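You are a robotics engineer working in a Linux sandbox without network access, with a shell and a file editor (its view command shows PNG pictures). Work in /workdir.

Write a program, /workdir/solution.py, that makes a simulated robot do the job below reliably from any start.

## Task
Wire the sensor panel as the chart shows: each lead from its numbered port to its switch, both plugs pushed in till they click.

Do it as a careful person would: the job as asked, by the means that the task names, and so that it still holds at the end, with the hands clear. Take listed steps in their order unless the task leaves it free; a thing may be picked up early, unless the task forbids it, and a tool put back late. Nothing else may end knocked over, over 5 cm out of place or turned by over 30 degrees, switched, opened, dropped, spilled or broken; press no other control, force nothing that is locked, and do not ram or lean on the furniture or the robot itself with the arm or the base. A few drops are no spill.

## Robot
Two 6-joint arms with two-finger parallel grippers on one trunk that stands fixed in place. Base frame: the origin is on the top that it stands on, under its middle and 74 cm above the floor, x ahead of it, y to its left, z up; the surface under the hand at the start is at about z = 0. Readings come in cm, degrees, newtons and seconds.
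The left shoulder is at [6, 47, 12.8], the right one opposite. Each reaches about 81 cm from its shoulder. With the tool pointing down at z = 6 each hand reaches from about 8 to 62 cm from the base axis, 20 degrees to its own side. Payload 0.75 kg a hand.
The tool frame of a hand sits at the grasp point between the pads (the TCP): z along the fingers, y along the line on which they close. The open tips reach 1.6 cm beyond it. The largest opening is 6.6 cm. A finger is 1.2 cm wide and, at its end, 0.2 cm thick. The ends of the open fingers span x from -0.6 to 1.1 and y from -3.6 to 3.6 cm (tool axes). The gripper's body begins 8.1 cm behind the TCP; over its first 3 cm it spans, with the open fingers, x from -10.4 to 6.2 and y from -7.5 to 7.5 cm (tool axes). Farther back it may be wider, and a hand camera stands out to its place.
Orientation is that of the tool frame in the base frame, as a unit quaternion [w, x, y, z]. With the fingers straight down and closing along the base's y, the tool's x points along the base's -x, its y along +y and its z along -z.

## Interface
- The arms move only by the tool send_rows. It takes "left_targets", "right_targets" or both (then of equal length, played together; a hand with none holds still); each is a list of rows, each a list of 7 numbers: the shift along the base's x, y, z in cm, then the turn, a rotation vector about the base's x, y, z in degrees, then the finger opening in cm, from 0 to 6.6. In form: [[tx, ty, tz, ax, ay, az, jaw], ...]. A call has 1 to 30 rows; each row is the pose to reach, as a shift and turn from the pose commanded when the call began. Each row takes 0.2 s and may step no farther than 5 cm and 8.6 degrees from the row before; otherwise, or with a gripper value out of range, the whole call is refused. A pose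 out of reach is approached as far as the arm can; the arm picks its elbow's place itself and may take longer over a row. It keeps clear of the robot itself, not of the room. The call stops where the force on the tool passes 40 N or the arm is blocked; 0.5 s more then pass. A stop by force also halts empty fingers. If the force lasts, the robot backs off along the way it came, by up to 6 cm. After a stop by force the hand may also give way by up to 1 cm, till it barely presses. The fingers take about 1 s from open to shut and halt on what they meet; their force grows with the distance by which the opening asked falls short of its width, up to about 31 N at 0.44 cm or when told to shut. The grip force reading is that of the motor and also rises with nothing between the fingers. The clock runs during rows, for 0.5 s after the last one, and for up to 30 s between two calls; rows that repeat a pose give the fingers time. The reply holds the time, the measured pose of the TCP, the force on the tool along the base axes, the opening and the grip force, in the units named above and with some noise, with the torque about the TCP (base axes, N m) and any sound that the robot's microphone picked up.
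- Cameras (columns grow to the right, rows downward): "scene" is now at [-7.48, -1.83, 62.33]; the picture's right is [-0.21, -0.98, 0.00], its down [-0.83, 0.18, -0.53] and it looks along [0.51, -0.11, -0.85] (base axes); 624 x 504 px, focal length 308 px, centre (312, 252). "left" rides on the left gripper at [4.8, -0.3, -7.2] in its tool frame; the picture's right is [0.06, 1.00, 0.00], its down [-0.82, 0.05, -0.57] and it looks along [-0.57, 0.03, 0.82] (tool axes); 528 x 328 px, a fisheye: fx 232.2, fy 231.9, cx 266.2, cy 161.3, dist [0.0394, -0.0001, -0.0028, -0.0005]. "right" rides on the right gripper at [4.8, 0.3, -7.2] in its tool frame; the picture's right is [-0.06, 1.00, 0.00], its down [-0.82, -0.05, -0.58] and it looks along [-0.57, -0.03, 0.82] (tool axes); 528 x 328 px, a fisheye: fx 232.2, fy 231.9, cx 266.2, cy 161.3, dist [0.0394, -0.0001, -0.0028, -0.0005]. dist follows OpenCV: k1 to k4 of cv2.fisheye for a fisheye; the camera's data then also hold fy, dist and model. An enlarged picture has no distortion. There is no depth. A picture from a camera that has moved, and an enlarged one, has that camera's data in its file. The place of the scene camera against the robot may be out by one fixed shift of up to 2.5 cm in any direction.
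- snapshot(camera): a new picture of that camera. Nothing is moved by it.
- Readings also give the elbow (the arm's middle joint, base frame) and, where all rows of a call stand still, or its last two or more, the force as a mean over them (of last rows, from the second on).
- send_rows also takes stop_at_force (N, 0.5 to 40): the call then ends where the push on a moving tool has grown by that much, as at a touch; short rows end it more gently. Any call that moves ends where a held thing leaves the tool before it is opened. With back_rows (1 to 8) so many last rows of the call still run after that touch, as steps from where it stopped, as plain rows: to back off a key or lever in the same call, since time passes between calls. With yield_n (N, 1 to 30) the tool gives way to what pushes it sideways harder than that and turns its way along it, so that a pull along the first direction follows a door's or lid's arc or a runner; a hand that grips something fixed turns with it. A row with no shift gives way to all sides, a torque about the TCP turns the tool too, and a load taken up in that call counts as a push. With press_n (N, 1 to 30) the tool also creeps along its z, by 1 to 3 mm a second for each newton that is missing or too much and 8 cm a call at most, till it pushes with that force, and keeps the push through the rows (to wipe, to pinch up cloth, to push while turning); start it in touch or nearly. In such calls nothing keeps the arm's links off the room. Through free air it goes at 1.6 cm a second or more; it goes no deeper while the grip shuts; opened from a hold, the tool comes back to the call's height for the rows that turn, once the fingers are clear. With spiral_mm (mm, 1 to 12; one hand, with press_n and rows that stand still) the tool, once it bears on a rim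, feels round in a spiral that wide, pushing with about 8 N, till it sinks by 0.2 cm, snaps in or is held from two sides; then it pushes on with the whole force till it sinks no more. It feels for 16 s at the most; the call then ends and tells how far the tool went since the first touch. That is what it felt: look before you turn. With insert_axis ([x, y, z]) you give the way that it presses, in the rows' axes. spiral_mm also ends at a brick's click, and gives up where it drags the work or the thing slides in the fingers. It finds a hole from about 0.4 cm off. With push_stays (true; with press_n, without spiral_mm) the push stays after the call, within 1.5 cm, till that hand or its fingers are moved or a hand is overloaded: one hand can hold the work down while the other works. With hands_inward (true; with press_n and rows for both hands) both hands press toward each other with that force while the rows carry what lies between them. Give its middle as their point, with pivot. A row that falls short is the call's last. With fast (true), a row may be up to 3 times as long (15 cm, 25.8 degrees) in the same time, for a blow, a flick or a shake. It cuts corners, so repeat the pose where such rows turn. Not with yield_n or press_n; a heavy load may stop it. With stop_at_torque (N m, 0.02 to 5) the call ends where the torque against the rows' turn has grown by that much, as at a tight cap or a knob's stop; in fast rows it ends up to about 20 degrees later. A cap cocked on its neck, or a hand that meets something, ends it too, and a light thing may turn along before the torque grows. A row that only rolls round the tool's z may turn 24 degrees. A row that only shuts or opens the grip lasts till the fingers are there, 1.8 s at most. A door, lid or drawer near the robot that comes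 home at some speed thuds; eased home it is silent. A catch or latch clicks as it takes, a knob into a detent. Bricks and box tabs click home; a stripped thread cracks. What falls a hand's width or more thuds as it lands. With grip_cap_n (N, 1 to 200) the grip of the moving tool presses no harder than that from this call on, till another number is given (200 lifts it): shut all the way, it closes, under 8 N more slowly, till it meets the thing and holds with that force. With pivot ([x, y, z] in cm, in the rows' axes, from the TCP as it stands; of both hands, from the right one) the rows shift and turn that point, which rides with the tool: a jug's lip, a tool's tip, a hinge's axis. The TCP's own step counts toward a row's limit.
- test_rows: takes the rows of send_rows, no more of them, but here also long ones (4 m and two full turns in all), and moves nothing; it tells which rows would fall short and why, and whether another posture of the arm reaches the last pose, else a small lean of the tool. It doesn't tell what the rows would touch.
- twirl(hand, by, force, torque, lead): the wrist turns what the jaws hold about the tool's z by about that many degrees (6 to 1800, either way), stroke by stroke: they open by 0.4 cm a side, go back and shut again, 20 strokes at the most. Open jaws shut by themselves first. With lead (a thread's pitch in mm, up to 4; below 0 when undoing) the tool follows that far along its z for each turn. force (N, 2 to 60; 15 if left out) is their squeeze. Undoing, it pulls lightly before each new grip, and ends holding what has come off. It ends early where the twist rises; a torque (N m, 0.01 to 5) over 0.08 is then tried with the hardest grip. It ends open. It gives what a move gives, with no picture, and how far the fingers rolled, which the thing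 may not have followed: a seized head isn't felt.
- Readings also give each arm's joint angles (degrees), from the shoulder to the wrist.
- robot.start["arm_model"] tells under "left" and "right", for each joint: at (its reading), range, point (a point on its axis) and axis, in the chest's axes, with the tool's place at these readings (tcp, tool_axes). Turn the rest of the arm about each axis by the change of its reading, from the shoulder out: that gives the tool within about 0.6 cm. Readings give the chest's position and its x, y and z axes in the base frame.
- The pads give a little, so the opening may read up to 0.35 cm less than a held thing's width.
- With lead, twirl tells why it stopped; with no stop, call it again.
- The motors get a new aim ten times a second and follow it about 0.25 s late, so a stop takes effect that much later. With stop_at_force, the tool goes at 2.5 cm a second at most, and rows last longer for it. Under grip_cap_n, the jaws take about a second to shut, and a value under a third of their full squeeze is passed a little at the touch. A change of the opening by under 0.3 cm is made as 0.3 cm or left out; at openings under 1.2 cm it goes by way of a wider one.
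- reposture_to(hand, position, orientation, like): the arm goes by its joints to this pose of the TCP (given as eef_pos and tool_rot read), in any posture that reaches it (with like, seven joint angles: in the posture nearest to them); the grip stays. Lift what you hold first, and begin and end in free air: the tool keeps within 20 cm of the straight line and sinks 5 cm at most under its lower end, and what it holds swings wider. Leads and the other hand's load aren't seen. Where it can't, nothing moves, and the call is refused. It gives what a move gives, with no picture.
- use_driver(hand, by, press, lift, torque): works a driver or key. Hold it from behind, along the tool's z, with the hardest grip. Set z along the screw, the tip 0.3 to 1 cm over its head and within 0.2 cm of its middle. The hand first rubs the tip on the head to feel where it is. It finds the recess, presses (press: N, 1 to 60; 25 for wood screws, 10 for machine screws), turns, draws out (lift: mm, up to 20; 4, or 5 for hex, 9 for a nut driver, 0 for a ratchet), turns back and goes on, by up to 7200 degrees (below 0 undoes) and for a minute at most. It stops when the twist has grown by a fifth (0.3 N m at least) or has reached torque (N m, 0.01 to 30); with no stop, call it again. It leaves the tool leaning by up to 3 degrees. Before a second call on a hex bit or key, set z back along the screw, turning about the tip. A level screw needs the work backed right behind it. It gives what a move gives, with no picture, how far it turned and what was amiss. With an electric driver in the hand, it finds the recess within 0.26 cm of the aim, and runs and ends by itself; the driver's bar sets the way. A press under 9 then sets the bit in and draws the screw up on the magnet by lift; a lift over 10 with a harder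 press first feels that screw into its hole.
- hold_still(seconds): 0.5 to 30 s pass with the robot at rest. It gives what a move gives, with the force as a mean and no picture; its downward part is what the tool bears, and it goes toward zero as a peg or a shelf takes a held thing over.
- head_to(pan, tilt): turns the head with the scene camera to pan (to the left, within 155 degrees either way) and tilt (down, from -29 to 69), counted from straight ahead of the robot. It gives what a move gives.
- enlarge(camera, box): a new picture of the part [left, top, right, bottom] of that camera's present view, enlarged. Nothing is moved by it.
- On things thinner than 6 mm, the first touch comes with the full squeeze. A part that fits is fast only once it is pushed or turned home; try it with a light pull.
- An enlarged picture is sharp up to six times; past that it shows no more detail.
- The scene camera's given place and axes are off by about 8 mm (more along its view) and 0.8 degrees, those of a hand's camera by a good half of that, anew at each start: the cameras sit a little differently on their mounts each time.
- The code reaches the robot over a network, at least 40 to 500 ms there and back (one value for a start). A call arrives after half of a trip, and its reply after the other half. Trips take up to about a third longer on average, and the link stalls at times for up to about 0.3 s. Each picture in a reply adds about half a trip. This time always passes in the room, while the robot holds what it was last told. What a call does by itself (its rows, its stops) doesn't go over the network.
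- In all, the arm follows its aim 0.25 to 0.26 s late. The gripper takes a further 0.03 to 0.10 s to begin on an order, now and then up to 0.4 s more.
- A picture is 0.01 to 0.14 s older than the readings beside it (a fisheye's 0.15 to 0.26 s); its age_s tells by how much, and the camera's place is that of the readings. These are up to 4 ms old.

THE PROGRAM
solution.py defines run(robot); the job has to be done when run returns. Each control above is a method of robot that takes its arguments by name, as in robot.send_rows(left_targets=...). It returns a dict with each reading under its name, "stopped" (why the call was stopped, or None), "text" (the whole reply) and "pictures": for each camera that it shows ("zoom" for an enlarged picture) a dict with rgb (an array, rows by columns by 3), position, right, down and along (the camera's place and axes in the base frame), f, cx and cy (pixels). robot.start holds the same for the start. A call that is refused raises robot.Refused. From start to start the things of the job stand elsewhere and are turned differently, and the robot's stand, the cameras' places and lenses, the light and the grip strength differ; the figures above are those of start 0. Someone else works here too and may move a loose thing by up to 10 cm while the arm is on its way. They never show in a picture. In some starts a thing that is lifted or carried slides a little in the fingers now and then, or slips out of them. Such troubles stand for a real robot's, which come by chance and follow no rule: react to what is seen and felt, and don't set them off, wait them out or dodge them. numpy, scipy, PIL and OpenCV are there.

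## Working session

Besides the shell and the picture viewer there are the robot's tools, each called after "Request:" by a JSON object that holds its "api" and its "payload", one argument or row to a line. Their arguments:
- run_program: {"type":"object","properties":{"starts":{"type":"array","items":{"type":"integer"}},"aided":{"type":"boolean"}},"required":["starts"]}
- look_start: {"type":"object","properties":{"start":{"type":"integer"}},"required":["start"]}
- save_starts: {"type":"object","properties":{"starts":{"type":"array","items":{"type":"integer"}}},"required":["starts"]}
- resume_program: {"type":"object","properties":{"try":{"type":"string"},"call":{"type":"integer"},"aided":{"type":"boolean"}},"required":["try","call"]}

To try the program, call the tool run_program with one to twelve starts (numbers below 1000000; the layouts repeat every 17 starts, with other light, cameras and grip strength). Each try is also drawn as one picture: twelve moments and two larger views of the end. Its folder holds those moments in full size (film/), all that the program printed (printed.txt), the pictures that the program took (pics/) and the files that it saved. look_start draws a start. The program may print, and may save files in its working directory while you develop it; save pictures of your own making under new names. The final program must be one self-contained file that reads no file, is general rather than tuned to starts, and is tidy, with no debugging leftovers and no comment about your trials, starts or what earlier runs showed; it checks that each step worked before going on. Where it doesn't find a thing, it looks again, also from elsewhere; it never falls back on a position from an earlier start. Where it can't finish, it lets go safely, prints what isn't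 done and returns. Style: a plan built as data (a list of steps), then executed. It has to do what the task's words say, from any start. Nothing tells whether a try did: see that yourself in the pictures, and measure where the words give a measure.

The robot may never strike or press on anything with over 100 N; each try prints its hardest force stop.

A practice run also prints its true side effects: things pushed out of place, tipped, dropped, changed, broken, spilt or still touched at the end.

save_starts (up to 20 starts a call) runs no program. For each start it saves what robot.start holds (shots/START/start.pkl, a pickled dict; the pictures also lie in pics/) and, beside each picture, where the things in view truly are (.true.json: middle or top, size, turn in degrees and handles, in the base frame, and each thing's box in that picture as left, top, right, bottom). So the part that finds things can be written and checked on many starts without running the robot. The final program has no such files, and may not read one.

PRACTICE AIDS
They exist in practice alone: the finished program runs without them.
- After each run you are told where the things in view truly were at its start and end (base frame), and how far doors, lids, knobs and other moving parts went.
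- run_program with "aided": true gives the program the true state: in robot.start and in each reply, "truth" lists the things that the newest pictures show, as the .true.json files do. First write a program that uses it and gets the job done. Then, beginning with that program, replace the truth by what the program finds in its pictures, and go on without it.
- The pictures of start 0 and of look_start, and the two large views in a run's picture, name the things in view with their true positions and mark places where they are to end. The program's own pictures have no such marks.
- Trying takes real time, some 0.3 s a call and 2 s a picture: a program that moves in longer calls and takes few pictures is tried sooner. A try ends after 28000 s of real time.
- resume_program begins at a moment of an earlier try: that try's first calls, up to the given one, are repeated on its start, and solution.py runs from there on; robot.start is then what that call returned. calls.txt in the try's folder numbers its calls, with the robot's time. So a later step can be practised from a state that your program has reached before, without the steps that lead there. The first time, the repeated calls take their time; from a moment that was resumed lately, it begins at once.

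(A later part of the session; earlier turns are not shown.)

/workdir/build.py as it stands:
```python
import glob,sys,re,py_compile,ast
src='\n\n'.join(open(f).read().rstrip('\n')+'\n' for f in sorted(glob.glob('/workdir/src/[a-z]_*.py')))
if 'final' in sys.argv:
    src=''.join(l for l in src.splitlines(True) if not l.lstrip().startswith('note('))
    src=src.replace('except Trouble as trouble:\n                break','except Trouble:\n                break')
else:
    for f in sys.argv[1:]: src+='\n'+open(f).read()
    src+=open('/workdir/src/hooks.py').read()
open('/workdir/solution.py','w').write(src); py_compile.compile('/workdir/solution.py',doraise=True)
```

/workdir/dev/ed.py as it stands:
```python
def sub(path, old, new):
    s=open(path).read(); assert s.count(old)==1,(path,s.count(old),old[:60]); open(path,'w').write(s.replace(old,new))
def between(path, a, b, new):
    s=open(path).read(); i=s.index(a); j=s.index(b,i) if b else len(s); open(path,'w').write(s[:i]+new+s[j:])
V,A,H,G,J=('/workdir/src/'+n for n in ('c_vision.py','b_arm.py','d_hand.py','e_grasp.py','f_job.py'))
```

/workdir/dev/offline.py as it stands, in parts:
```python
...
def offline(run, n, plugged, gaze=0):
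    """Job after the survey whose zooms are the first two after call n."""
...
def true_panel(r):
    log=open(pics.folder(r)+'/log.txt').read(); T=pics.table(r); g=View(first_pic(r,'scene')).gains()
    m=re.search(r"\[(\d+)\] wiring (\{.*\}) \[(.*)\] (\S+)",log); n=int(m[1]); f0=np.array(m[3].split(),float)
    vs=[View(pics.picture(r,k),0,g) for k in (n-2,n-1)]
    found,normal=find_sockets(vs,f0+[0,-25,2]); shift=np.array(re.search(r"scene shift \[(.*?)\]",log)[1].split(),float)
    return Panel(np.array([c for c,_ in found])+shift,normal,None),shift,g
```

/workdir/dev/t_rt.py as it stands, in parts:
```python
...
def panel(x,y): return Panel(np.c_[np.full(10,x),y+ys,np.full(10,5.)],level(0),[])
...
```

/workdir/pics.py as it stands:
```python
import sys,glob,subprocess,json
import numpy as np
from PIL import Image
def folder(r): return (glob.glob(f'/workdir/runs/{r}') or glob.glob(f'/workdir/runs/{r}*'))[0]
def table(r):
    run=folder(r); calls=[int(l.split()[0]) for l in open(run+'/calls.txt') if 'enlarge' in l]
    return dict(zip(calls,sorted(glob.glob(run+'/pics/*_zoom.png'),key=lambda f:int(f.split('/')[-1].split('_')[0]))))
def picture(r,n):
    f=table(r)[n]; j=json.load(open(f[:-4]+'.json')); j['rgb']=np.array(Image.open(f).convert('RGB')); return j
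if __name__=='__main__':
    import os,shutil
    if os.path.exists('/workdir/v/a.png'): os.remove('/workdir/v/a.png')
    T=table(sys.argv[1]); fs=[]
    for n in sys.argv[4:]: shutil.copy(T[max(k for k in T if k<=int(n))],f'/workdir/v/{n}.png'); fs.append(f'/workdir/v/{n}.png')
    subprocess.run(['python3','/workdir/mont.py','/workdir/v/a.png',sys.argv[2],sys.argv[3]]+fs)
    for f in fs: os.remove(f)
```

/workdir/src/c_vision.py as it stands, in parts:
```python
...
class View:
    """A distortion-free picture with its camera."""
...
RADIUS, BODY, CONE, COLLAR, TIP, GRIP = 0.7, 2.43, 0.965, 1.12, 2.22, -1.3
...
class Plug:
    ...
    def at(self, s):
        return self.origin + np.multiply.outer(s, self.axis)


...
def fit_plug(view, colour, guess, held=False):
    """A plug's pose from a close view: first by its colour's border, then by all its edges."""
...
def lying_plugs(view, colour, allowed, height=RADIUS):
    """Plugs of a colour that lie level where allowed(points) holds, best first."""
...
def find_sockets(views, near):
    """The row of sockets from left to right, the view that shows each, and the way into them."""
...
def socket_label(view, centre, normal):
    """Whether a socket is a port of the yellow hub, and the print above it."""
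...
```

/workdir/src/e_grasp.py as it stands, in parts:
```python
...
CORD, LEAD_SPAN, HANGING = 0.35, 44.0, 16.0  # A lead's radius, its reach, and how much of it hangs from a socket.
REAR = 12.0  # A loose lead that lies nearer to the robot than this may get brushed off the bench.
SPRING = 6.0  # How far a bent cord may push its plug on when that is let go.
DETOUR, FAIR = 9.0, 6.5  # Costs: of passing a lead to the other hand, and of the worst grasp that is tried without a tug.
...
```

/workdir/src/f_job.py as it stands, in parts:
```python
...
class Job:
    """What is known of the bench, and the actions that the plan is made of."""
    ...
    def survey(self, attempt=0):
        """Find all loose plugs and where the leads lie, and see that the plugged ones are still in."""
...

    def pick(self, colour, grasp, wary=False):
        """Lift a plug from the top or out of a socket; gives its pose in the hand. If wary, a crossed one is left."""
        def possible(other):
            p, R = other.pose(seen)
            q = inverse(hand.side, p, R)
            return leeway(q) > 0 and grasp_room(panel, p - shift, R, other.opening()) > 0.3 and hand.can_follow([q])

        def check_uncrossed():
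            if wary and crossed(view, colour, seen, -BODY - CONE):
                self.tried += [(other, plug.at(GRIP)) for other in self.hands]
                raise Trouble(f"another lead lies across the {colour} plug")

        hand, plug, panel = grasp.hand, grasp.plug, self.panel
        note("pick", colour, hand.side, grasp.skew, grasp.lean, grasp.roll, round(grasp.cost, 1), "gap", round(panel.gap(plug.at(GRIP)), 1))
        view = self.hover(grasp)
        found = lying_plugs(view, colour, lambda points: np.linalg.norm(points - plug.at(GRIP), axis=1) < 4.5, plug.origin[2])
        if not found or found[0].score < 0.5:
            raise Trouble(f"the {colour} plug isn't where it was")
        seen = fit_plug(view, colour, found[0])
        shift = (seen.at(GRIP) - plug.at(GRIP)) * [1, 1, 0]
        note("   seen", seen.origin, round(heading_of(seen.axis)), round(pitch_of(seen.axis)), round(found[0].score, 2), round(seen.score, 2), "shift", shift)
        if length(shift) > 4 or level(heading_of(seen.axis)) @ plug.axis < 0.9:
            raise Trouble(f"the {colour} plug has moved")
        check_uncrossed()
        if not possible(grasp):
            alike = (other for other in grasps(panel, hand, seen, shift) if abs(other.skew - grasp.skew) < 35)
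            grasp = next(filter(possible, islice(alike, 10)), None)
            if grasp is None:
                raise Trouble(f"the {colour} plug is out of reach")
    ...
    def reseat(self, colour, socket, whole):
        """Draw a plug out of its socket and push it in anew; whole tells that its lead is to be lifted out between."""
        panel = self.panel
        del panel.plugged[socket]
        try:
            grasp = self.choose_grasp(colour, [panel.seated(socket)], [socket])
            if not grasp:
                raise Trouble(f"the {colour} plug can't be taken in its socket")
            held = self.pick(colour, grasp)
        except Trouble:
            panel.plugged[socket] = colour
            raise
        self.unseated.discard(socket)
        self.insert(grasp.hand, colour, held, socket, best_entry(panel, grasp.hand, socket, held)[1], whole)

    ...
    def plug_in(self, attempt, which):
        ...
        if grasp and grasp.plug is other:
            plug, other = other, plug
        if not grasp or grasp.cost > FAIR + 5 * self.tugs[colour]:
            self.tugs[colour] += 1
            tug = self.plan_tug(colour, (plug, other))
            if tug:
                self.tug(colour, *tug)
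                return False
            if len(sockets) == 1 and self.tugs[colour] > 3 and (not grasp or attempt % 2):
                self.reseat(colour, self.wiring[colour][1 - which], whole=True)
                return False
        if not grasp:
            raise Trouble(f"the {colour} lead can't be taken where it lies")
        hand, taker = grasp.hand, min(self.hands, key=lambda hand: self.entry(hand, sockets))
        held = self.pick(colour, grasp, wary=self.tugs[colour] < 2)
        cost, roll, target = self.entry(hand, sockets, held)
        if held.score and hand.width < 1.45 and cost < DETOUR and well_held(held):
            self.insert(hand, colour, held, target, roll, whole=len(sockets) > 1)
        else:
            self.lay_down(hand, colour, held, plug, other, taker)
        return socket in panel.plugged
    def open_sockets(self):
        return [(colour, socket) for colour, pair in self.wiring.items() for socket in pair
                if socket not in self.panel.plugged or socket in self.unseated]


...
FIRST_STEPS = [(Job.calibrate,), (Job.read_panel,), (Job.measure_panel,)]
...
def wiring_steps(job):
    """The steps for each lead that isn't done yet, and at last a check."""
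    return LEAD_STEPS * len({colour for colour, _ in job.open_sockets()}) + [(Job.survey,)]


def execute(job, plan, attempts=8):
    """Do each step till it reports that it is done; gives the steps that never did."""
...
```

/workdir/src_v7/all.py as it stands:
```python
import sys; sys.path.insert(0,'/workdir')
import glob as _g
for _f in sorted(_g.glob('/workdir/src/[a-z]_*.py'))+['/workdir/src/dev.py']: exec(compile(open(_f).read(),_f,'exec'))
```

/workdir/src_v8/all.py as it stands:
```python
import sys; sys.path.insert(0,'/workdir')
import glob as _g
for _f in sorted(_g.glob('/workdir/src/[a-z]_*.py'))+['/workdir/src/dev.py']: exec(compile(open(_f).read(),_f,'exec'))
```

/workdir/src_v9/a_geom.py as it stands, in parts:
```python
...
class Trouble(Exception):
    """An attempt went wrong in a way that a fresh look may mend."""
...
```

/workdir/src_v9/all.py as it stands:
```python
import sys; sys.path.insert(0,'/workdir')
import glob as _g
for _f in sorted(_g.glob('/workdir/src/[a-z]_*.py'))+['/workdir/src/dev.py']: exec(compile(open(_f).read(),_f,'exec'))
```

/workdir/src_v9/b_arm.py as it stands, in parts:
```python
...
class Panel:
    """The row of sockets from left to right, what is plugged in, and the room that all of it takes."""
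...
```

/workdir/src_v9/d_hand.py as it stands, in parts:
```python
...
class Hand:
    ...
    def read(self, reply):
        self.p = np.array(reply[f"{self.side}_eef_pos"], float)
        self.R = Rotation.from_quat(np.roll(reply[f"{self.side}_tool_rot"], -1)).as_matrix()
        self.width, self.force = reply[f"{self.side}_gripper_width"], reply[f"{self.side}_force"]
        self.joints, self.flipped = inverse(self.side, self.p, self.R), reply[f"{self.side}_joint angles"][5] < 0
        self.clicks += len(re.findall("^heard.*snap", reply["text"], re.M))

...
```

```bash
cd /workdir && python3 - <<'EOF'
exec(open('dev/ed.py').read())
sub(J,"""            if len(sockets) == 1 and self.tugs[colour] > 3 and (not grasp or attempt % 2):
                self.reseat(colour, self.wiring[colour][1 - which], whole=True)
                return False
        if not grasp:
            raise""","""        if not grasp:
            if attempt > 3 and len(sockets) == 1:
                self.reseat(colour, self.wiring[colour][1 - which], whole=True)
                return False
            raise""")
sub(J,"""        found = lying_plugs(view, colour, lambda points: np.linalg.norm(points - plug.at(GRIP), axis=1) < 4.5, plug.origin[2])
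        if not found or found[0].score < 0.5:
            raise Trouble(f"the {colour} plug isn't where it was")
        seen = fit_plug(view, colour, found[0])
""","""        seen = self.find_plug(hand, view, colour, plug)
""")
sub(J,"round(found[0].score, 2), round(seen.score, 2), \"shift\"","1.0, round(seen.score, 2), \"shift\"")
sub(J,"""    def pick(self, colour, grasp, wary=False):
""","""    def find_plug(self, hand, view, colour, plug):
        \"\"\"A plug seen from over it; one in a socket is also sought by its edges alone, as the box may have its colour.\"\"\"
        found = lying_plugs(view, colour, lambda points: np.linalg.norm(points - plug.at(GRIP), axis=1) < 4.5, plug.origin[2])
        fits = [fit_plug(view, colour, best) for best in found[:1] if best.score > 0.5]
        for s, aside in product((0, -0.7), np.arange(-1.2, 1.3, 0.4)) if plug.origin[2] > 3 else ():
            fit = fit_plug(view, colour, Plug(plug.at(s) + hand.panel_shift + aside * self.panel.left, plug.axis))
            fits += [fit] * (fit.score > 0.55)
        if not fits:
            raise Trouble(f"the {colour} plug isn't where it was")
        return max(fits, key=lambda fit: fit.score)

    def pick(self, colour, grasp, wary=False):
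""")
sub(G,"""REAR = 12.0  # A loose lead that lies nearer to the robot than this may get brushed off the bench.
""","""REAR = 1.5  # A loose lead that reaches back beyond this x may get brushed off the bench.
""")
EOF
python3 build.py; python3 - <<'EOF'
import re,glob
for d in sorted(glob.glob('/workdir/runs/04[0-7]*')):
    try: log=open(d+'/log.txt').read()
    except: continue
    S=[eval(x) for x in re.findall(r"survey (\{.*\})",log)]
    xs=[min(e[0] for e in s['y']) for s in S if 'y' in s and (len(s['y'])==2)]
    if xs and min(xs)<4: print(d[14:],int(d.split('start')[1])%17,xs)
EOF
```

```text
040_start48 14 [5, 5, 5, 5, 5, 5, 9, 9, 3, 3, 3, 3, 3, 3, 3, 3, 4, 4, 3]
042_start51 0 [9, 9, 6, 6, -10, -10, -10, -10, -10, -10, -10]
042_start52 1 [14, 14, 14, 8, 8, 3, 3, 3, 3, 3, 3, 3, 5, 5, 5, 5, 4, 5, 5]
042_start54 3 [11, 11, 11, 11, 11, 11, 11, 11, 1, 1, 1, 1, 1]
042_start58 7 [10, 10, 10, 10, 10, 8, 9, 9, 9, 9, 7, 7, 3, 3]
042_start59 8 [14, 14, 14, 9, -10, -10, -10, -10, -10, -10, -10, -10, -10, -10, -10, -10, -10, -10]
042_start62 11 [19, 19, -6, -6, -6, -6, -6, -6, -6, -6, -6, -6, -6, -6]
043_start65 14 [6, 6, 3, 3, 3, 3, 3, 4, 4, 2, 2, 2, 2]
043_start68 0 [8, 8, 8, 8, 16, 9, 2]
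043_start69 1 [15, 15, 15, 15, 15, 15, -6, -6, -6, -6, -6, -6, 26]
044_start77 9 [9, 9, 9, 9, 7, 6, 6, 6, 3, 3, 3, 3, 4, 4, 4, 4, 3, 3]
044_start81 13 [21, 21, 21, 21, 21, 21, 21, 21, 21, 21, -1, -1, 24]
044_start85 0 [8, 8, 7, 7, -11, -11, -11, -11, -11, -11, -11]
046_start85 0 [8, 8, 4, 4, 3, 3, 3, 3, 3, 3]
046_start88 3 [11, 11, 8, 6, 0, 0, 0, 0, 0, 0, 0, 0, 0, 0]
047_start108 6 [10, 10, 9, 9, 9, 9, 9, 9, 9, 2, 2]
047_start96 11 [19, 19, 13, 12, 12, 12, -3, -5, -5, -5, -5, -5, -5, 3]
```

Request:
{"api": "run_program", "payload": {
  "starts": [159,162,1016,1012,51,59,62,69,85,96,39,184],
  "aided": true
}}

```text
start 159: the program ran to its end; ended at 745 s after 504 calls; force stops 0; side effects: none; picture: runs/054_start159/film.png
truly, at the start (base frame, cm): orange lead middle [28.6, 17.6, 0.4]; orange plug middle [33.0, 41.7, 0.7], turned -7.0 degrees; orange plug middle [22.8, -6.1, 0.8], turned 167.0 degrees; green lead middle [34.5, 1.6, 0.3]; green plug middle [33.6, 26.1, 0.7], turned 179.0 degrees; green plug middle [35.7, -22.9, 0.7], turned 6.0 degrees; yellow lead middle [12.4, 11.5, 0.3]; yellow plug middle [14.1, 36.0, 0.7], turned -1.0 degrees; yellow plug middle [10.5, -12.9, 0.7], turned 172.0 degrees; purple lead middle [25.5, 8.2, 0.3]; purple plug middle [26.1, 32.5, 0.7], turned -1.0 degrees; purple plug middle [26.3, -16.2, 0.7], turned 174.0 degrees; blue lead middle [16.1, 3.9, 0.3]; blue plug middle [18.7, 28.3, 0.7], turned 171.0 degrees; blue plug middle [13.9, -20.4, 0.7], turned -2.0 degrees; wiring chart middle [59.7, 13.1, 17.3], turned -100.0 degrees
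truly, at the end (base frame, cm): orange lead middle [25.0, 23.4, 2.6]; orange plug middle [37.8, 18.5, 5.0], turned 91.0 degrees; orange plug middle [37.8, 27.0, 5.0], turned -92.0 degrees; green lead middle [30.7, 8.5, 2.8]; green plug middle [37.8, -7.0, 5.0], turned 89.0 degrees; green plug middle [37.8, 15.1, 5.0], turned -90.0 degrees; yellow lead middle [25.9, 24.4, 3.2]; yellow plug middle [37.8, 35.0, 5.0], turned -86.0 degrees; yellow plug middle [37.8, 11.7, 5.0], turned -91.0 degrees; purple lead middle [26.9, -9.5, 2.9]; purple plug middle [37.8, 4.8, 5.0], turned 92.0 degrees; purple plug middle [37.8, -22.0, 5.0], turned -92.0 degrees; blue lead middle [25.2, -6.4, 2.5]; blue plug middle [37.8, 1.5, 5.0], turned -91.0 degrees; blue plug middle [37.8, -14.5, 5.0], turned 97.0 degrees
All leads are plugged in as the chart shows.

start 162: the program ran to its end; ended at 837 s after 675 calls; force stops 0; side effects: none; picture: runs/054_start162/film.png
truly, at the start (base frame, cm): orange lead middle [17.3, 8.9, 0.3]; orange plug middle [14.9, 33.3, 0.7], turned 9.0 degrees; orange plug middle [19.6, -15.4, 0.7], turned -178.0 degrees; green lead middle [24.8, 6.5, 0.4]; green plug middle [21.0, 30.7, 0.7], turned -172.0 degrees; green plug middle [27.9, -17.8, 0.7], turned 11.0 degrees; yellow lead middle [10.5, 5.7, 0.3]; yellow plug middle [10.5, 30.2, 0.7], turned 3.0 degrees; yellow plug middle [10.4, -18.8, 0.7], turned 176.0 degrees; purple lead middle [25.5, -3.8, 0.3]; purple plug middle [20.5, 19.7, 0.7], turned 3.0 degrees; purple plug middle [31.5, -27.1, 0.7], turned -179.0 degrees; blue lead middle [17.6, -12.6, 0.3]; blue plug middle [14.2, 11.6, 0.7], turned -175.0 degrees; blue plug middle [21.2, -36.9, 0.7], turned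 12.0 degrees; wiring chart middle [53.2, -0.9, 17.3], turned -94.0 degrees
truly, at the end (base frame, cm): orange lead middle [21.3, 12.4, 3.1]; orange plug middle [32.8, 17.0, 5.0], turned -90.0 degrees; orange plug middle [32.8, 8.5, 5.0], turned -90.0 degrees; green lead middle [21.3, -3.3, 2.6]; green plug middle [32.7, 5.2, 5.0], turned 92.0 degrees; green plug middle [32.7, -16.9, 5.0], turned -93.0 degrees; yellow lead middle [23.7, 16.1, 3.7]; yellow plug middle [32.8, 25.0, 5.0], turned -83.0 degrees; yellow plug middle [32.8, 1.7, 5.0], turned -91.0 degrees; purple lead middle [21.6, -19.0, 2.6]; purple plug middle [32.8, -32.0, 5.0], turned -89.0 degrees; purple plug middle [32.8, -5.1, 5.0], turned 90.0 degrees; blue lead middle [20.3, -15.8, 2.7]; blue plug middle [32.8, -24.5, 5.0], turned 84.0 degrees; blue plug middle [32.8, -8.5, 5.0], turned 89.0 degrees
plug_in: the yellow plug has moved
plug_in: the yellow plug has moved
plug_in: another lead lies across the yellow plug
plug_in: the fingers didn't close on the yellow plug alone
All leads are plugged in as the chart shows.

start 1016: the program ran to its end; ended at 885 s after 572 calls; force stops 0; side effects: none; picture: runs/054_start1016/film.png
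truly, at the start (base frame, cm): orange lead middle [40.4, 13.8, 0.3]; orange plug middle [39.9, 38.3, 0.7], turned 5.0 degrees; orange plug middle [40.0, -10.7, 0.7], turned 176.0 degrees; green lead middle [39.3, 3.9, 0.4]; green plug middle [37.9, 28.1, 0.7], turned -2.0 degrees; green plug middle [42.8, -20.3, 0.7], turned -177.0 degrees; yellow lead middle [21.8, 9.6, 0.3]; yellow plug middle [22.8, 34.0, 0.7], turned 1.0 degrees; yellow plug middle [20.7, -14.9, 0.7], turned 174.0 degrees; purple lead middle [31.4, -6.0, 0.3]; purple plug middle [31.4, 18.5, 0.7], turned 3.0 degrees; purple plug middle [31.2, -30.5, 0.7], turned 176.0 degrees; blue lead middle [26.0, -4.5, 0.3]; blue plug middle [26.3, 20.0, 0.7], turned 176.0 degrees; blue plug middle [26.0, -29.0, 0.7], turned 3.0 degrees; wiring chart middle [67.9, 0.3, 17.3], turned -86.0 degrees
truly, at the end (base frame, cm): orange lead middle [29.9, 13.2, 2.7]; orange plug middle [42.8, 8.5, 5.0], turned 90.0 degrees; orange plug middle [42.8, 17.0, 5.0], turned 95.0 degrees; green lead middle [30.9, -5.6, 2.2]; green plug middle [42.8, 5.1, 5.0], turned -72.0 degrees; green plug middle [42.8, -17.0, 5.0], turned -96.0 degrees; yellow lead middle [31.0, 13.7, 3.2]; yellow plug middle [42.8, 25.0, 4.9], turned 73.0 degrees; yellow plug middle [42.8, 1.7, 4.9], turned 94.0 degrees; purple lead middle [31.5, -18.8, 2.8]; purple plug middle [42.8, -5.1, 5.0], turned -89.0 degrees; purple plug middle [42.8, -32.0, 5.0], turned -95.0 degrees; blue lead middle [30.1, -16.7, 2.8]; blue plug middle [42.8, -8.5, 5.0], turned -89.0 degrees; blue plug middle [42.8, -24.5, 5.0], turned -92.0 degrees
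plug_in: the fingers didn't close on the yellow plug alone
All leads are plugged in as the chart shows.

start 1012: the program ran to its end; ended at 680 s after 501 calls; force stops 0; side effects: none; picture: runs/054_start1012/film.png
truly, at the start (base frame, cm): orange lead middle [17.3, 8.9, 0.3]; orange plug middle [14.9, 33.3, 0.7], turned 9.0 degrees; orange plug middle [19.6, -15.4, 0.7], turned -178.0 degrees; green lead middle [24.8, 6.5, 0.4]; green plug middle [21.0, 30.7, 0.7], turned -172.0 degrees; green plug middle [27.9, -17.8, 0.7], turned 11.0 degrees; yellow lead middle [10.5, 5.7, 0.3]; yellow plug middle [10.5, 30.2, 0.7], turned 3.0 degrees; yellow plug middle [10.4, -18.8, 0.7], turned 176.0 degrees; purple lead middle [25.5, -3.8, 0.3]; purple plug middle [20.5, 19.7, 0.7], turned 3.0 degrees; purple plug middle [31.5, -27.1, 0.7], turned -179.0 degrees; blue lead middle [17.6, -12.6, 0.3]; blue plug middle [14.2, 11.6, 0.7], turned -175.0 degrees; blue plug middle [21.2, -36.9, 0.7], turned 12.0 degrees; wiring chart middle [53.2, -0.9, 17.3], turned -94.0 degrees
truly, at the end (base frame, cm): orange lead middle [20.1, 13.9, 2.6]; orange plug middle [32.8, 17.0, 5.0], turned -90.0 degrees; orange plug middle [32.8, 8.5, 5.0], turned -90.0 degrees; green lead middle [21.0, -6.6, 2.3]; green plug middle [32.8, 5.1, 5.0], turned 88.0 degrees; green plug middle [32.8, -17.0, 4.9], turned 89.0 degrees; yellow lead middle [21.1, 13.9, 2.4]; yellow plug middle [32.8, 25.0, 5.0], turned -91.0 degrees; yellow plug middle [32.8, 1.7, 5.0], turned -91.0 degrees; purple lead middle [21.5, -18.6, 2.7]; purple plug middle [32.7, -32.0, 5.0], turned -87.0 degrees; purple plug middle [32.8, -5.1, 5.0], turned 86.0 degrees; blue lead middle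 [20.1, -16.5, 2.8]; blue plug middle [32.7, -24.5, 5.0], turned -52.0 degrees; blue plug middle [32.8, -8.5, 5.0], turned 90.0 degrees
All leads are plugged in as the chart shows.

start 51: the program ran to its end; ended at 928 s after 631 calls; force stops 0; side effects: none; picture: runs/054_start51/film.png
truly, at the start (base frame, cm): orange lead middle [31.7, 1.1, 0.4]; orange plug middle [31.0, 25.5, 0.7], turned 3.0 degrees; orange plug middle [31.8, -23.3, 0.7], turned 173.0 degrees; green lead middle [33.5, -15.9, 0.4]; green plug middle [35.5, 8.3, 0.7], turned 167.0 degrees; green plug middle [33.7, -40.3, 0.7], turned 1.0 degrees; yellow lead middle [11.3, -6.5, 0.3]; yellow plug middle [14.0, 17.8, 0.7], turned -3.0 degrees; yellow plug middle [8.3, -30.9, 0.7], turned 170.0 degrees; purple lead middle [25.6, -20.5, 0.3]; purple plug middle [27.1, 3.9, 0.7], turned 0.0 degrees; purple plug middle [23.8, -45.0, 0.7], turned 173.0 degrees; blue lead middle [19.4, -1.1, 0.3]; blue plug middle [20.3, 23.4, 0.7], turned 175.0 degrees; blue plug middle [18.8, -25.6, 0.7], turned 2.0 degrees; wiring chart middle [57.8, -16.1, 17.3], turned -93.0 degrees
truly, at the end (base frame, cm): orange lead middle [25.0, 2.7, 2.6]; orange plug middle [37.8, 7.0, 5.0], turned 90.0 degrees; orange plug middle [37.8, -1.5, 5.0], turned 90.0 degrees; green lead middle [26.0, -15.4, 2.2]; green plug middle [37.8, -4.9, 5.0], turned 89.0 degrees; green plug middle [37.8, -27.0, 5.0], turned 91.0 degrees; yellow lead middle [26.0, 4.4, 3.2]; yellow plug middle [37.8, 15.0, 5.0], turned 87.0 degrees; yellow plug middle [37.8, -8.3, 5.0], turned -103.0 degrees; purple lead middle [26.6, -28.9, 2.6]; purple plug middle [37.8, -15.1, 5.0], turned -90.0 degrees; purple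 plug middle [37.8, -42.0, 5.0], turned 94.0 degrees; blue lead middle [25.2, -26.5, 2.6]; blue plug middle [37.8, -18.5, 5.0], turned 90.0 degrees; blue plug middle [37.8, -34.5, 5.0], turned 91.0 degrees
plug_in: the yellow plug isn't where it was
All leads are plugged in as the chart shows.

start 59: the program ran to its end; ended at 945 s after 665 calls; force stops 0; side effects: none; picture: runs/054_start59/film.png
truly, at the start (base frame, cm): orange lead middle [23.3, 1.2, 0.3]; orange plug middle [22.8, 25.6, 0.7], turned 4.0 degrees; orange plug middle [23.6, -23.3, 0.7], turned 177.0 degrees; green lead middle [33.7, -16.2, 0.3]; green plug middle [35.9, 8.2, 0.7], turned 174.0 degrees; green plug middle [31.8, -40.6, 0.7], turned -1.0 degrees; yellow lead middle [14.8, -7.0, 0.3]; yellow plug middle [13.8, 17.5, 0.7], turned 6.0 degrees; yellow plug middle [15.6, -31.5, 0.7], turned 179.0 degrees; purple lead middle [35.0, -4.0, 0.4]; purple plug middle [34.3, 20.3, 0.7], turned -2.0 degrees; purple plug middle [34.6, -28.2, 0.7], turned 170.0 degrees; blue lead middle [28.5, -5.4, 0.3]; blue plug middle [28.6, 19.0, 0.7], turned 177.0 degrees; blue plug middle [28.7, -29.9, 0.7], turned 4.0 degrees; wiring chart middle [62.2, -18.1, 17.3], turned -93.0 degrees
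truly, at the end (base frame, cm): orange lead middle [25.4, 4.0, 2.3]; orange plug middle [37.8, 7.0, 5.0], turned 83.0 degrees; orange plug middle [37.8, -1.5, 5.0], turned 87.0 degrees; green lead middle [25.8, -15.4, 2.5]; green plug middle [37.8, -27.0, 5.0], turned 89.0 degrees; green plug middle [37.8, -4.9, 5.0], turned 90.0 degrees; yellow lead middle [25.8, 3.8, 2.8]; yellow plug middle [37.7, 15.0, 5.0], turned -93.0 degrees; yellow plug middle [37.8, -8.3, 4.9], turned -94.0 degrees; purple lead middle [26.7, -28.2, 2.4]; purple plug middle [37.8, -42.0, 5.0], turned 89.0 degrees; purple plug middle [37.8, -15.1, 5.0], turned 91.0 degrees; blue lead middle [25.2, -26.2, 2.6]; blue plug middle [37.8, -34.5, 5.0], turned -88.0 degrees; blue plug middle [37.8, -18.5, 5.0], turned 89.0 degrees
plug_in: the fingers missed the purple cord
plug_in: the fingers didn't close on the purple plug alone
plug_in: the fingers missed the green cord
All leads are plugged in as the chart shows.

start 62: the program ran to its end; ended at 792 s after 491 calls; force stops 0; side effects: none; picture: runs/054_start62/film.png
truly, at the start (base frame, cm): orange lead middle [30.3, 7.3, 0.6]; orange plug middle [30.9, 31.6, 0.7], turned 176.0 degrees; orange plug middle [36.0, -16.0, 0.7], turned 26.0 degrees; green lead middle [37.1, -10.1, 0.4]; green plug middle [37.4, 14.4, 0.7], turned 176.0 degrees; green plug middle [36.5, -34.6, 0.8], turned -10.0 degrees; yellow lead middle [22.3, 1.1, 0.3]; yellow plug middle [25.6, 25.3, 0.7], turned -5.0 degrees; yellow plug middle [18.7, -23.2, 0.7], turned 168.0 degrees; purple lead middle [35.5, -19.7, 0.3]; purple plug middle [32.2, 4.5, 0.7], turned 12.0 degrees; purple plug middle [39.3, -43.9, 0.7], turned -175.0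 degrees; blue lead middle [26.3, -16.3, 0.3]; blue plug middle [24.0, 8.1, 0.7], turned -177.0 degrees; blue plug middle [29.3, -40.6, 0.7], turned 10.0 degrees; wiring chart middle [65.9, -9.8, 17.3], turned -86.0 degrees
truly, at the end (base frame, cm): orange lead middle [30.0, 8.2, 2.6]; orange plug middle [42.8, 12.0, 5.0], turned 89.0 degrees; orange plug middle [42.8, 3.5, 5.0], turned 146.0 degrees; green lead middle [30.8, -10.8, 2.2]; green plug middle [42.8, -22.0, 5.0], turned 90.0 degrees; green plug middle [42.8, 0.1, 5.0], turned 91.0 degrees; yellow lead middle [30.8, 9.2, 3.2]; yellow plug middle [42.8, 20.0, 5.0], turned 89.0 degrees; yellow plug middle [42.8, -3.3, 4.9], turned -93.0 degrees; purple lead middle [31.4, -23.8, 2.8]; purple plug middle [42.8, -10.1, 4.9], turned -88.0 degrees; purple plug middle [42.8, -37.0, 5.0], turned 90.0 degrees; blue lead middle [30.1, -21.6, 2.8]; blue plug middle [42.8, -13.5, 5.0], turned -90.0 degrees; blue plug middle [42.8, -29.5, 5.0], turned 94.0 degrees
All leads are plugged in as the chart shows.

start 69: the program ran to its end; ended at 909 s after 599 calls; force stops 0; side effects: none; picture: runs/054_start69/film.png
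truly, at the start (base frame, cm): orange lead middle [42.1, -2.7, 0.5]; orange plug middle [40.0, 21.7, 0.7], turned -172.0 degrees; orange plug middle [42.9, -27.2, 0.7], turned 8.0 degrees; green lead middle [38.5, 15.8, 0.3]; green plug middle [39.9, 40.2, 0.7], turned 175.0 degrees; green plug middle [38.0, -8.7, 0.7], turned 1.0 degrees; yellow lead middle [16.8, 5.7, 0.3]; yellow plug middle [15.5, 30.2, 0.7], turned 6.0 degrees; yellow plug middle [17.9, -18.8, 0.7], turned 179.0 degrees; purple lead middle [41.4, 7.2, 0.3]; purple plug middle [37.9, 31.4, 0.7], turned 4.0 degrees; purple plug middle [43.6, -17.1, 0.7], turned 179.0 degrees; blue lead middle [30.1, -3.5, 0.3]; blue plug middle [25.3, 20.5, 0.7], turned -172.0 degrees; blue plug middle [35.1, -27.5, 0.7], turned 15.0 degrees; wiring chart middle [63.1, 14.7, 17.3], turned -93.0 degrees
truly, at the end (base frame, cm): orange lead middle [30.2, 17.0, 2.3]; orange plug middle [42.7, 22.0, 5.0], turned 90.0 degrees; orange plug middle [42.8, 13.5, 5.0], turned 89.0 degrees; green lead middle [34.0, 1.7, 2.6]; green plug middle [42.8, 10.1, 5.0], turned -91.0 degrees; green plug middle [42.8, -12.0, 5.0], turned -119.0 degrees; yellow lead middle [31.2, 18.5, 4.0]; yellow plug middle [42.8, 30.0, 5.0], turned 92.0 degrees; yellow plug middle [42.8, 6.7, 5.0], turned -90.0 degrees; purple lead middle [39.1, -15.3, 1.8]; purple plug middle [42.8, -0.1, 5.0], turned 90.0 degrees; purple plug middle [42.8, -27.0, 5.0], turned 90.0 degrees; blue lead middle [30.2, -11.8, 2.8]; blue plug middle [42.8, -3.5, 5.0], turned 90.0 degrees; blue plug middle [42.7, -19.5, 5.0], turned 85.0 degrees
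plug_in: the fingers missed the purple cord
plug_in: the fingers missed the purple cord
All leads are plugged in as the chart shows.

start 85: the program ran to its end; ended at 888 s after 608 calls; force stops 0; side effects: none; picture: runs/054_start85/film.png
truly, at the start (base frame, cm): orange lead middle [31.7, 1.1, 0.4]; orange plug middle [31.0, 25.5, 0.7], turned 3.0 degrees; orange plug middle [31.8, -23.3, 0.7], turned 173.0 degrees; green lead middle [33.5, -15.9, 0.4]; green plug middle [35.5, 8.3, 0.7], turned 167.0 degrees; green plug middle [33.7, -40.3, 0.7], turned 1.0 degrees; yellow lead middle [11.3, -6.5, 0.3]; yellow plug middle [14.0, 17.8, 0.7], turned -3.0 degrees; yellow plug middle [8.3, -30.9, 0.7], turned 170.0 degrees; purple lead middle [25.6, -20.5, 0.3]; purple plug middle [27.1, 3.9, 0.7], turned 0.0 degrees; purple plug middle [23.8, -45.0, 0.7], turned 173.0 degrees; blue lead middle [19.4, -1.1, 0.3]; blue plug middle [20.3, 23.4, 0.7], turned 175.0 degrees; blue plug middle [18.8, -25.6, 0.7], turned 2.0 degrees; wiring chart middle [57.8, -16.0, 17.3], turned -93.0 degrees
truly, at the end (base frame, cm): orange lead middle [25.1, 3.5, 2.4]; orange plug middle [37.8, 7.0, 5.0], turned -91.0 degrees; orange plug middle [37.8, -1.5, 5.0], turned -90.0 degrees; green lead middle [26.0, -15.5, 2.3]; green plug middle [37.8, -4.9, 4.9], turned 88.0 degrees; green plug middle [37.8, -27.0, 5.0], turned 90.0 degrees; yellow lead middle [25.9, 4.0, 2.9]; yellow plug middle [37.8, 15.0, 5.0], turned -85.0 degrees; yellow plug middle [37.8, -8.3, 5.0], turned -89.0 degrees; purple lead middle [26.5, -28.9, 2.7]; purple plug middle [37.8, -15.1, 4.9], turned -91.0 degrees; purple plug middle [37.8, -42.0, 5.0], turned -93.0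 degrees; blue lead middle [25.3, -26.7, 2.7]; blue plug middle [37.8, -18.5, 5.0], turned 89.0 degrees; blue plug middle [37.8, -34.5, 5.0], turned 92.0 degrees
plug_in: the fingers didn't close on the yellow plug alone
plug_in: the fingers didn't close on the yellow plug alone
All leads are plugged in as the chart shows.

start 96: the program ran to its end; ended at 790 s after 588 calls; force stops 0; side effects: none; picture: runs/054_start96/film.png
truly, at the start (base frame, cm): orange lead middle [30.3, 7.3, 0.6]; orange plug middle [30.9, 31.6, 0.7], turned 176.0 degrees; orange plug middle [36.0, -16.0, 0.7], turned 26.0 degrees; green lead middle [37.1, -10.1, 0.4]; green plug middle [37.4, 14.4, 0.7], turned 176.0 degrees; green plug middle [36.5, -34.6, 0.8], turned -10.0 degrees; yellow lead middle [22.3, 1.1, 0.3]; yellow plug middle [25.6, 25.3, 0.7], turned -5.0 degrees; yellow plug middle [18.7, -23.2, 0.7], turned 168.0 degrees; purple lead middle [35.5, -19.7, 0.3]; purple plug middle [32.2, 4.5, 0.7], turned 12.0 degrees; purple plug middle [39.3, -43.9, 0.7], turned -175.0 degrees; blue lead middle [26.3, -16.3, 0.3]; blue plug middle [24.0, 8.1, 0.7], turned -177.0 degrees; blue plug middle [29.3, -40.6, 0.7], turned 10.0 degrees; wiring chart middle [65.9, -9.8, 17.3], turned -86.0 degrees
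truly, at the end (base frame, cm): orange lead middle [30.0, 8.8, 2.6]; orange plug middle [42.8, 12.0, 5.0], turned 89.0 degrees; orange plug middle [42.8, 3.5, 5.0], turned -90.0 degrees; green lead middle [30.9, -10.4, 2.2]; green plug middle [42.8, -22.0, 4.9], turned 87.0 degrees; green plug middle [42.8, 0.1, 5.0], turned 91.0 degrees; yellow lead middle [30.8, 9.4, 3.1]; yellow plug middle [42.8, 20.0, 5.0], turned 85.0 degrees; yellow plug middle [42.8, -3.3, 5.0], turned -90.0 degrees; purple lead middle [31.5, -24.1, 2.8]; purple plug middle [42.8, -10.1, 5.0], turned -90.0 degrees; purple plug middle [42.8, -37.0, 5.0], turned 90.0 degrees; blue lead middle [30.1, -22.2, 2.9]; blue plug middle [42.7, -13.5, 5.0], turned -89.0 degrees; blue plug middle [42.8, -29.5, 5.0], turned 90.0 degrees
plug_in: another lead lies across the green plug
All leads are plugged in as the chart shows.

start 39: the program ran to its end; ended at 949 s after 673 calls; force stops 0; side effects: none; picture: runs/054_start39/film.png
truly, at the start (base frame, cm): orange lead middle [26.0, 15.2, 0.3]; orange plug middle [23.8, 39.6, 0.7], turned 9.0 degrees; orange plug middle [27.8, -9.2, 0.7], turned -179.0 degrees; green lead middle [36.7, 2.9, 0.4]; green plug middle [35.2, 27.0, 0.7], turned 171.0 degrees; green plug middle [38.6, -21.2, 0.7], turned -2.0 degrees; yellow lead middle [19.8, 14.9, 0.3]; yellow plug middle [17.5, 39.3, 0.7], turned 9.0 degrees; yellow plug middle [21.9, -9.5, 0.7], turned -178.0 degrees; purple lead middle [33.9, -5.6, 0.3]; purple plug middle [40.1, 18.0, 0.7], turned -14.0 degrees; purple plug middle [30.8, -29.8, 0.7], turned 174.0 degrees; blue lead middle [25.1, -0.6, 0.5]; blue plug middle [27.3, 23.8, 0.8], turned -179.0 degrees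; blue plug middle [23.7, -25.1, 0.7], turned 1.0 degrees; wiring chart middle [65.8, 6.0, 17.3], turned -103.0 degrees
truly, at the end (base frame, cm): orange lead middle [30.2, 19.1, 2.3]; orange plug middle [42.7, 22.1, 4.9], turned -82.0 degrees; orange plug middle [42.8, 13.5, 5.0], turned 92.0 degrees; green lead middle [31.0, -0.7, 2.1]; green plug middle [42.8, 10.1, 5.0], turned 85.0 degrees; green plug middle [42.8, -12.0, 5.0], turned -93.0 degrees; yellow lead middle [31.0, 19.0, 2.8]; yellow plug middle [42.8, 30.0, 4.9], turned -82.0 degrees; yellow plug middle [42.8, 6.7, 5.0], turned 156.0 degrees; purple lead middle [31.6, -13.7, 2.4]; purple plug middle [42.8, -0.1, 5.0], turned -90.0 degrees; purple plug middle [42.8, -27.0, 4.9], turned -97.0 degrees; blue lead middle [30.2, -11.7, 2.5]; blue plug middle [42.8, -3.5, 5.0], turned -88.0 degrees; blue plug middle [42.8, -19.5, 5.0], turned -90.0 degrees
plug_in: another lead lies across the orange plug
plug_in: another lead lies across the yellow plug
All leads are plugged in as the chart shows.

start 184: the program ran to its end; ended at 982 s after 559 calls; force stops 0; side effects: none; picture: runs/054_start184/film.png
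truly, at the start (base frame, cm): orange lead middle [19.8, 1.3, 0.3]; orange plug middle [19.6, 25.8, 0.7], turned 4.0 degrees; orange plug middle [19.8, -23.2, 0.7], turned 177.0 degrees; green lead middle [29.7, -13.4, 0.4]; green plug middle [27.8, 10.9, 0.7], turned 180.0 degrees; green plug middle [31.8, -37.7, 0.7], turned 6.0 degrees; yellow lead middle [8.6, -10.0, 0.3]; yellow plug middle [6.0, 14.3, 0.7], turned 9.0 degrees; yellow plug middle [11.0, -34.4, 0.7], turned -178.0 degrees; purple lead middle [29.7, 1.5, 0.3]; purple plug middle [29.9, 26.0, 0.7], turned 2.0 degrees; purple plug middle [28.9, -22.9, 0.7], turned 175.0 degrees; blue lead middle [15.8, -7.0, 0.3]; blue plug middle [15.1, 17.5, 0.7], turned 178.0 degrees; blue plug middle [16.8, -31.5, 0.7], turned 5.0 degrees; wiring chart middle [55.9, -0.5, 17.3], turned -78.0 degrees
truly, at the end (base frame, cm): orange lead middle [20.1, 8.4, 2.4]; orange plug middle [32.8, 12.0, 5.0], turned -85.0 degrees; orange plug middle [32.8, 3.5, 5.0], turned -92.0 degrees; green lead middle [20.8, -11.7, 2.6]; green plug middle [32.8, -22.0, 5.0], turned 89.0 degrees; green plug middle [32.8, 0.1, 5.0], turned 89.0 degrees; yellow lead middle [21.3, 9.2, 3.0]; yellow plug middle [32.8, 20.0, 5.0], turned -85.0 degrees; yellow plug middle [32.8, -3.3, 5.0], turned 90.0 degrees; purple lead middle [29.3, -27.6, 4.3]; purple plug middle [32.8, -10.1, 5.0], turned -79.0 degrees; purple plug middle [32.8, -37.0, 5.1], turned 88.0 degrees; blue lead middle [20.2, -22.3, 3.1]; blue plug middle [32.7, -29.5, 5.0], turned 92.0 degrees; blue plug middle [32.8, -13.5, 5.0], turned -90.0 degrees
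plug_in: another lead lies across the yellow plug
All leads are plugged in as the chart shows.
```

```bash
cd /workdir && python3 - <<'EOF'
import re,glob
for d in sorted(glob.glob('runs/054*')):
    log=open(d+'/log.txt').read(); o=[]
    for x in re.findall(r"ranks (\{.*\})",log):
        r=eval(x); k=min(r,key=lambda c:r[c]); o.append(k+('*%.0f'%r[k][1] if r[k][1]<1.5 else ''))
    print(d[5:],' '.join(o),'tugs',log.count('] tug'),'lays',log.count('] lay'))
EOF
grep -n "ranks" runs/052_start162/log.txt | cut -c1-80 | tail -4; sed -n '780,786p' runs/052_start162/calls.txt
cat > dev/t_reseat.py <<'EOF'
def run(robot):
    robot.start.setdefault("pictures", {})
    for s in ("left", "right", "scene"):
        robot.start["pictures"][s] = robot.snapshot(camera=s)["pictures"][s]
    job = Job(robot)
    execute(job, FIRST_STEPS[:1])
    job.first_gaze = 0
    job.wiring = {'orange': (1, 2), 'yellow': (0, 4), 'green': (7, 3), 'blue': (8, 6), 'purple': (9, 5)}
    job.lead = 'yellow'
    job.panel = Panel(np.array(SOCKETS), np.array(NORMAL), [(p, np.array(f, np.float32)) for p, f in LABELS])
    job.scene_shift = np.array(SHIFT)
    job.panel.plugged = {k: c for c, pair in job.wiring.items() for k in pair}
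    job.hands[0].panel_shift, job.hands[1].panel_shift = np.array([0.06, -0.57, 0.14]), np.array([-0.07, 0.57, 0.21])
    job.survey(); job.unseated.add(4); job.first_outs[4] = -0.06
    execute(job, wiring_steps(job))
    print(job.open_sockets())
EOF
python3 - <<'EOF'
exec(open('/workdir/dev/offline.py').read())
r='052_start162'; P,shift,g=true_panel(r)
log=open(f'runs/{r}/log.txt').read(); n=int(re.search(r"\[(\d+)\] wiring",log)[1]); f0=P.sockets[0]-shift
vs=[View(pics.picture(r,k),0,g) for k in (n-2,n-1)]
found,normal=find_sockets(vs,f0+[0,-25,2]); labels=[socket_label(v,c,normal) for c,v in found]
open('dev/t_reseat_data.py','w').write(f"SOCKETS={P.sockets.tolist()}\nNORMAL={normal.tolist()}\nSHIFT={shift.tolist()}\nLABELS={[(bool(p),np.round(f,3).tolist()) for p,f in labels]}\n")
EOF
python3 build.py dev/t_reseat_data.py dev/t_reseat.py
```

```text
054_start1012 p g b y*-2 o tugs 0 lays 1
054_start1016 g o p b y tugs 2 lays 0
054_start159 g p o b y tugs 0 lays 1
054_start162 p g b o y tugs 3 lays 1
054_start184 g p b o y tugs 1 lays 1
054_start39 g p b o y tugs 3 lays 2
054_start51 g o y*-4 p b tugs 2 lays 3
054_start59 p g b o y tugs 4 lays 1
054_start62 g p o b y tugs 0 lays 1
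054_start69 o p g b y tugs 3 lays 1
054_start85 g o p b y tugs 2 lays 0
054_start96 g p o b y tugs 2 lays 1
313:[403] ranks {'o': [0.0, 12.0, 17.0], 'y': [1.0, 12.0, 0.0], 'g': [0.0, 12.0,
401:[504] ranks {'o': [0.0, 12.0, 16.9], 'y': [1.0, 12.0, 0.0]}
569:[789] ranks {'y': [1.0, 12.0, 0.0]}
633:[921] ranks {'y': [2.0, 12.0, 0.0]}
780 959.8 s enlarge
781 960.1 s enlarge
782 960.8 s enlarge
783 961.3 s enlarge
784 961.7 s enlarge
785 961.8 s enlarge
786 961.9 s enlarge
```

Request:
{"api": "resume_program", "payload": {
  "try": "052_start162",
  "call": 783,
  "aided": true
}}

```text
start 162: the program ran to its end; ended at 1042 s after 87 calls; force stops 0; side effects: none; picture: runs/055_start162/film.png
truly, at the start (base frame, cm): orange lead middle [17.3, 8.9, 0.3]; orange plug middle [14.9, 33.3, 0.7], turned 9.0 degrees; orange plug middle [19.6, -15.4, 0.7], turned -178.0 degrees; green lead middle [24.8, 6.5, 0.4]; green plug middle [21.0, 30.7, 0.7], turned -172.0 degrees; green plug middle [27.9, -17.8, 0.7], turned 11.0 degrees; yellow lead middle [10.5, 5.7, 0.3]; yellow plug middle [10.5, 30.2, 0.7], turned 3.0 degrees; yellow plug middle [10.4, -18.8, 0.7], turned 176.0 degrees; purple lead middle [25.5, -3.8, 0.3]; purple plug middle [20.5, 19.7, 0.7], turned 3.0 degrees; purple plug middle [31.5, -27.1, 0.7], turned -179.0 degrees; blue lead middle [17.6, -12.6, 0.3]; blue plug middle [14.2, 11.6, 0.7], turned -175.0 degrees; blue plug middle [21.2, -36.9, 0.7], turned 12.0 degrees; wiring chart middle [53.2, -0.9, 17.3], turned -94.0 degrees
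truly, at the end (base frame, cm): orange lead middle [20.2, 14.5, 2.5]; orange plug middle [32.8, 17.0, 5.0], turned -88.0 degrees; orange plug middle [32.8, 8.5, 5.0], turned -89.0 degrees; green lead middle [20.8, -5.2, 2.8]; green plug middle [32.8, 5.1, 5.0], turned 89.0 degrees; green plug middle [32.8, -17.0, 5.0], turned -93.0 degrees; yellow lead middle [22.6, 10.5, 2.9]; yellow plug middle [32.8, 25.0, 5.0], turned -87.0 degrees; yellow plug middle [32.8, 1.7, 5.0], turned -90.0 degrees; purple lead middle [21.5, -18.3, 2.3]; purple plug middle [32.8, -32.0, 4.9], turned -82.0 degrees; purple plug middle [32.8, -5.1, 5.0], turned 96.0 degrees; blue lead middle [21.1, -16.2, 2.9]; blue plug middle [32.8, -8.5, 5.0], turned 90.0 degrees; blue plug middle [32.8, -24.5, 5.0], turned 86.0 degrees
The yellow plug isn't home in its socket.
[]
```

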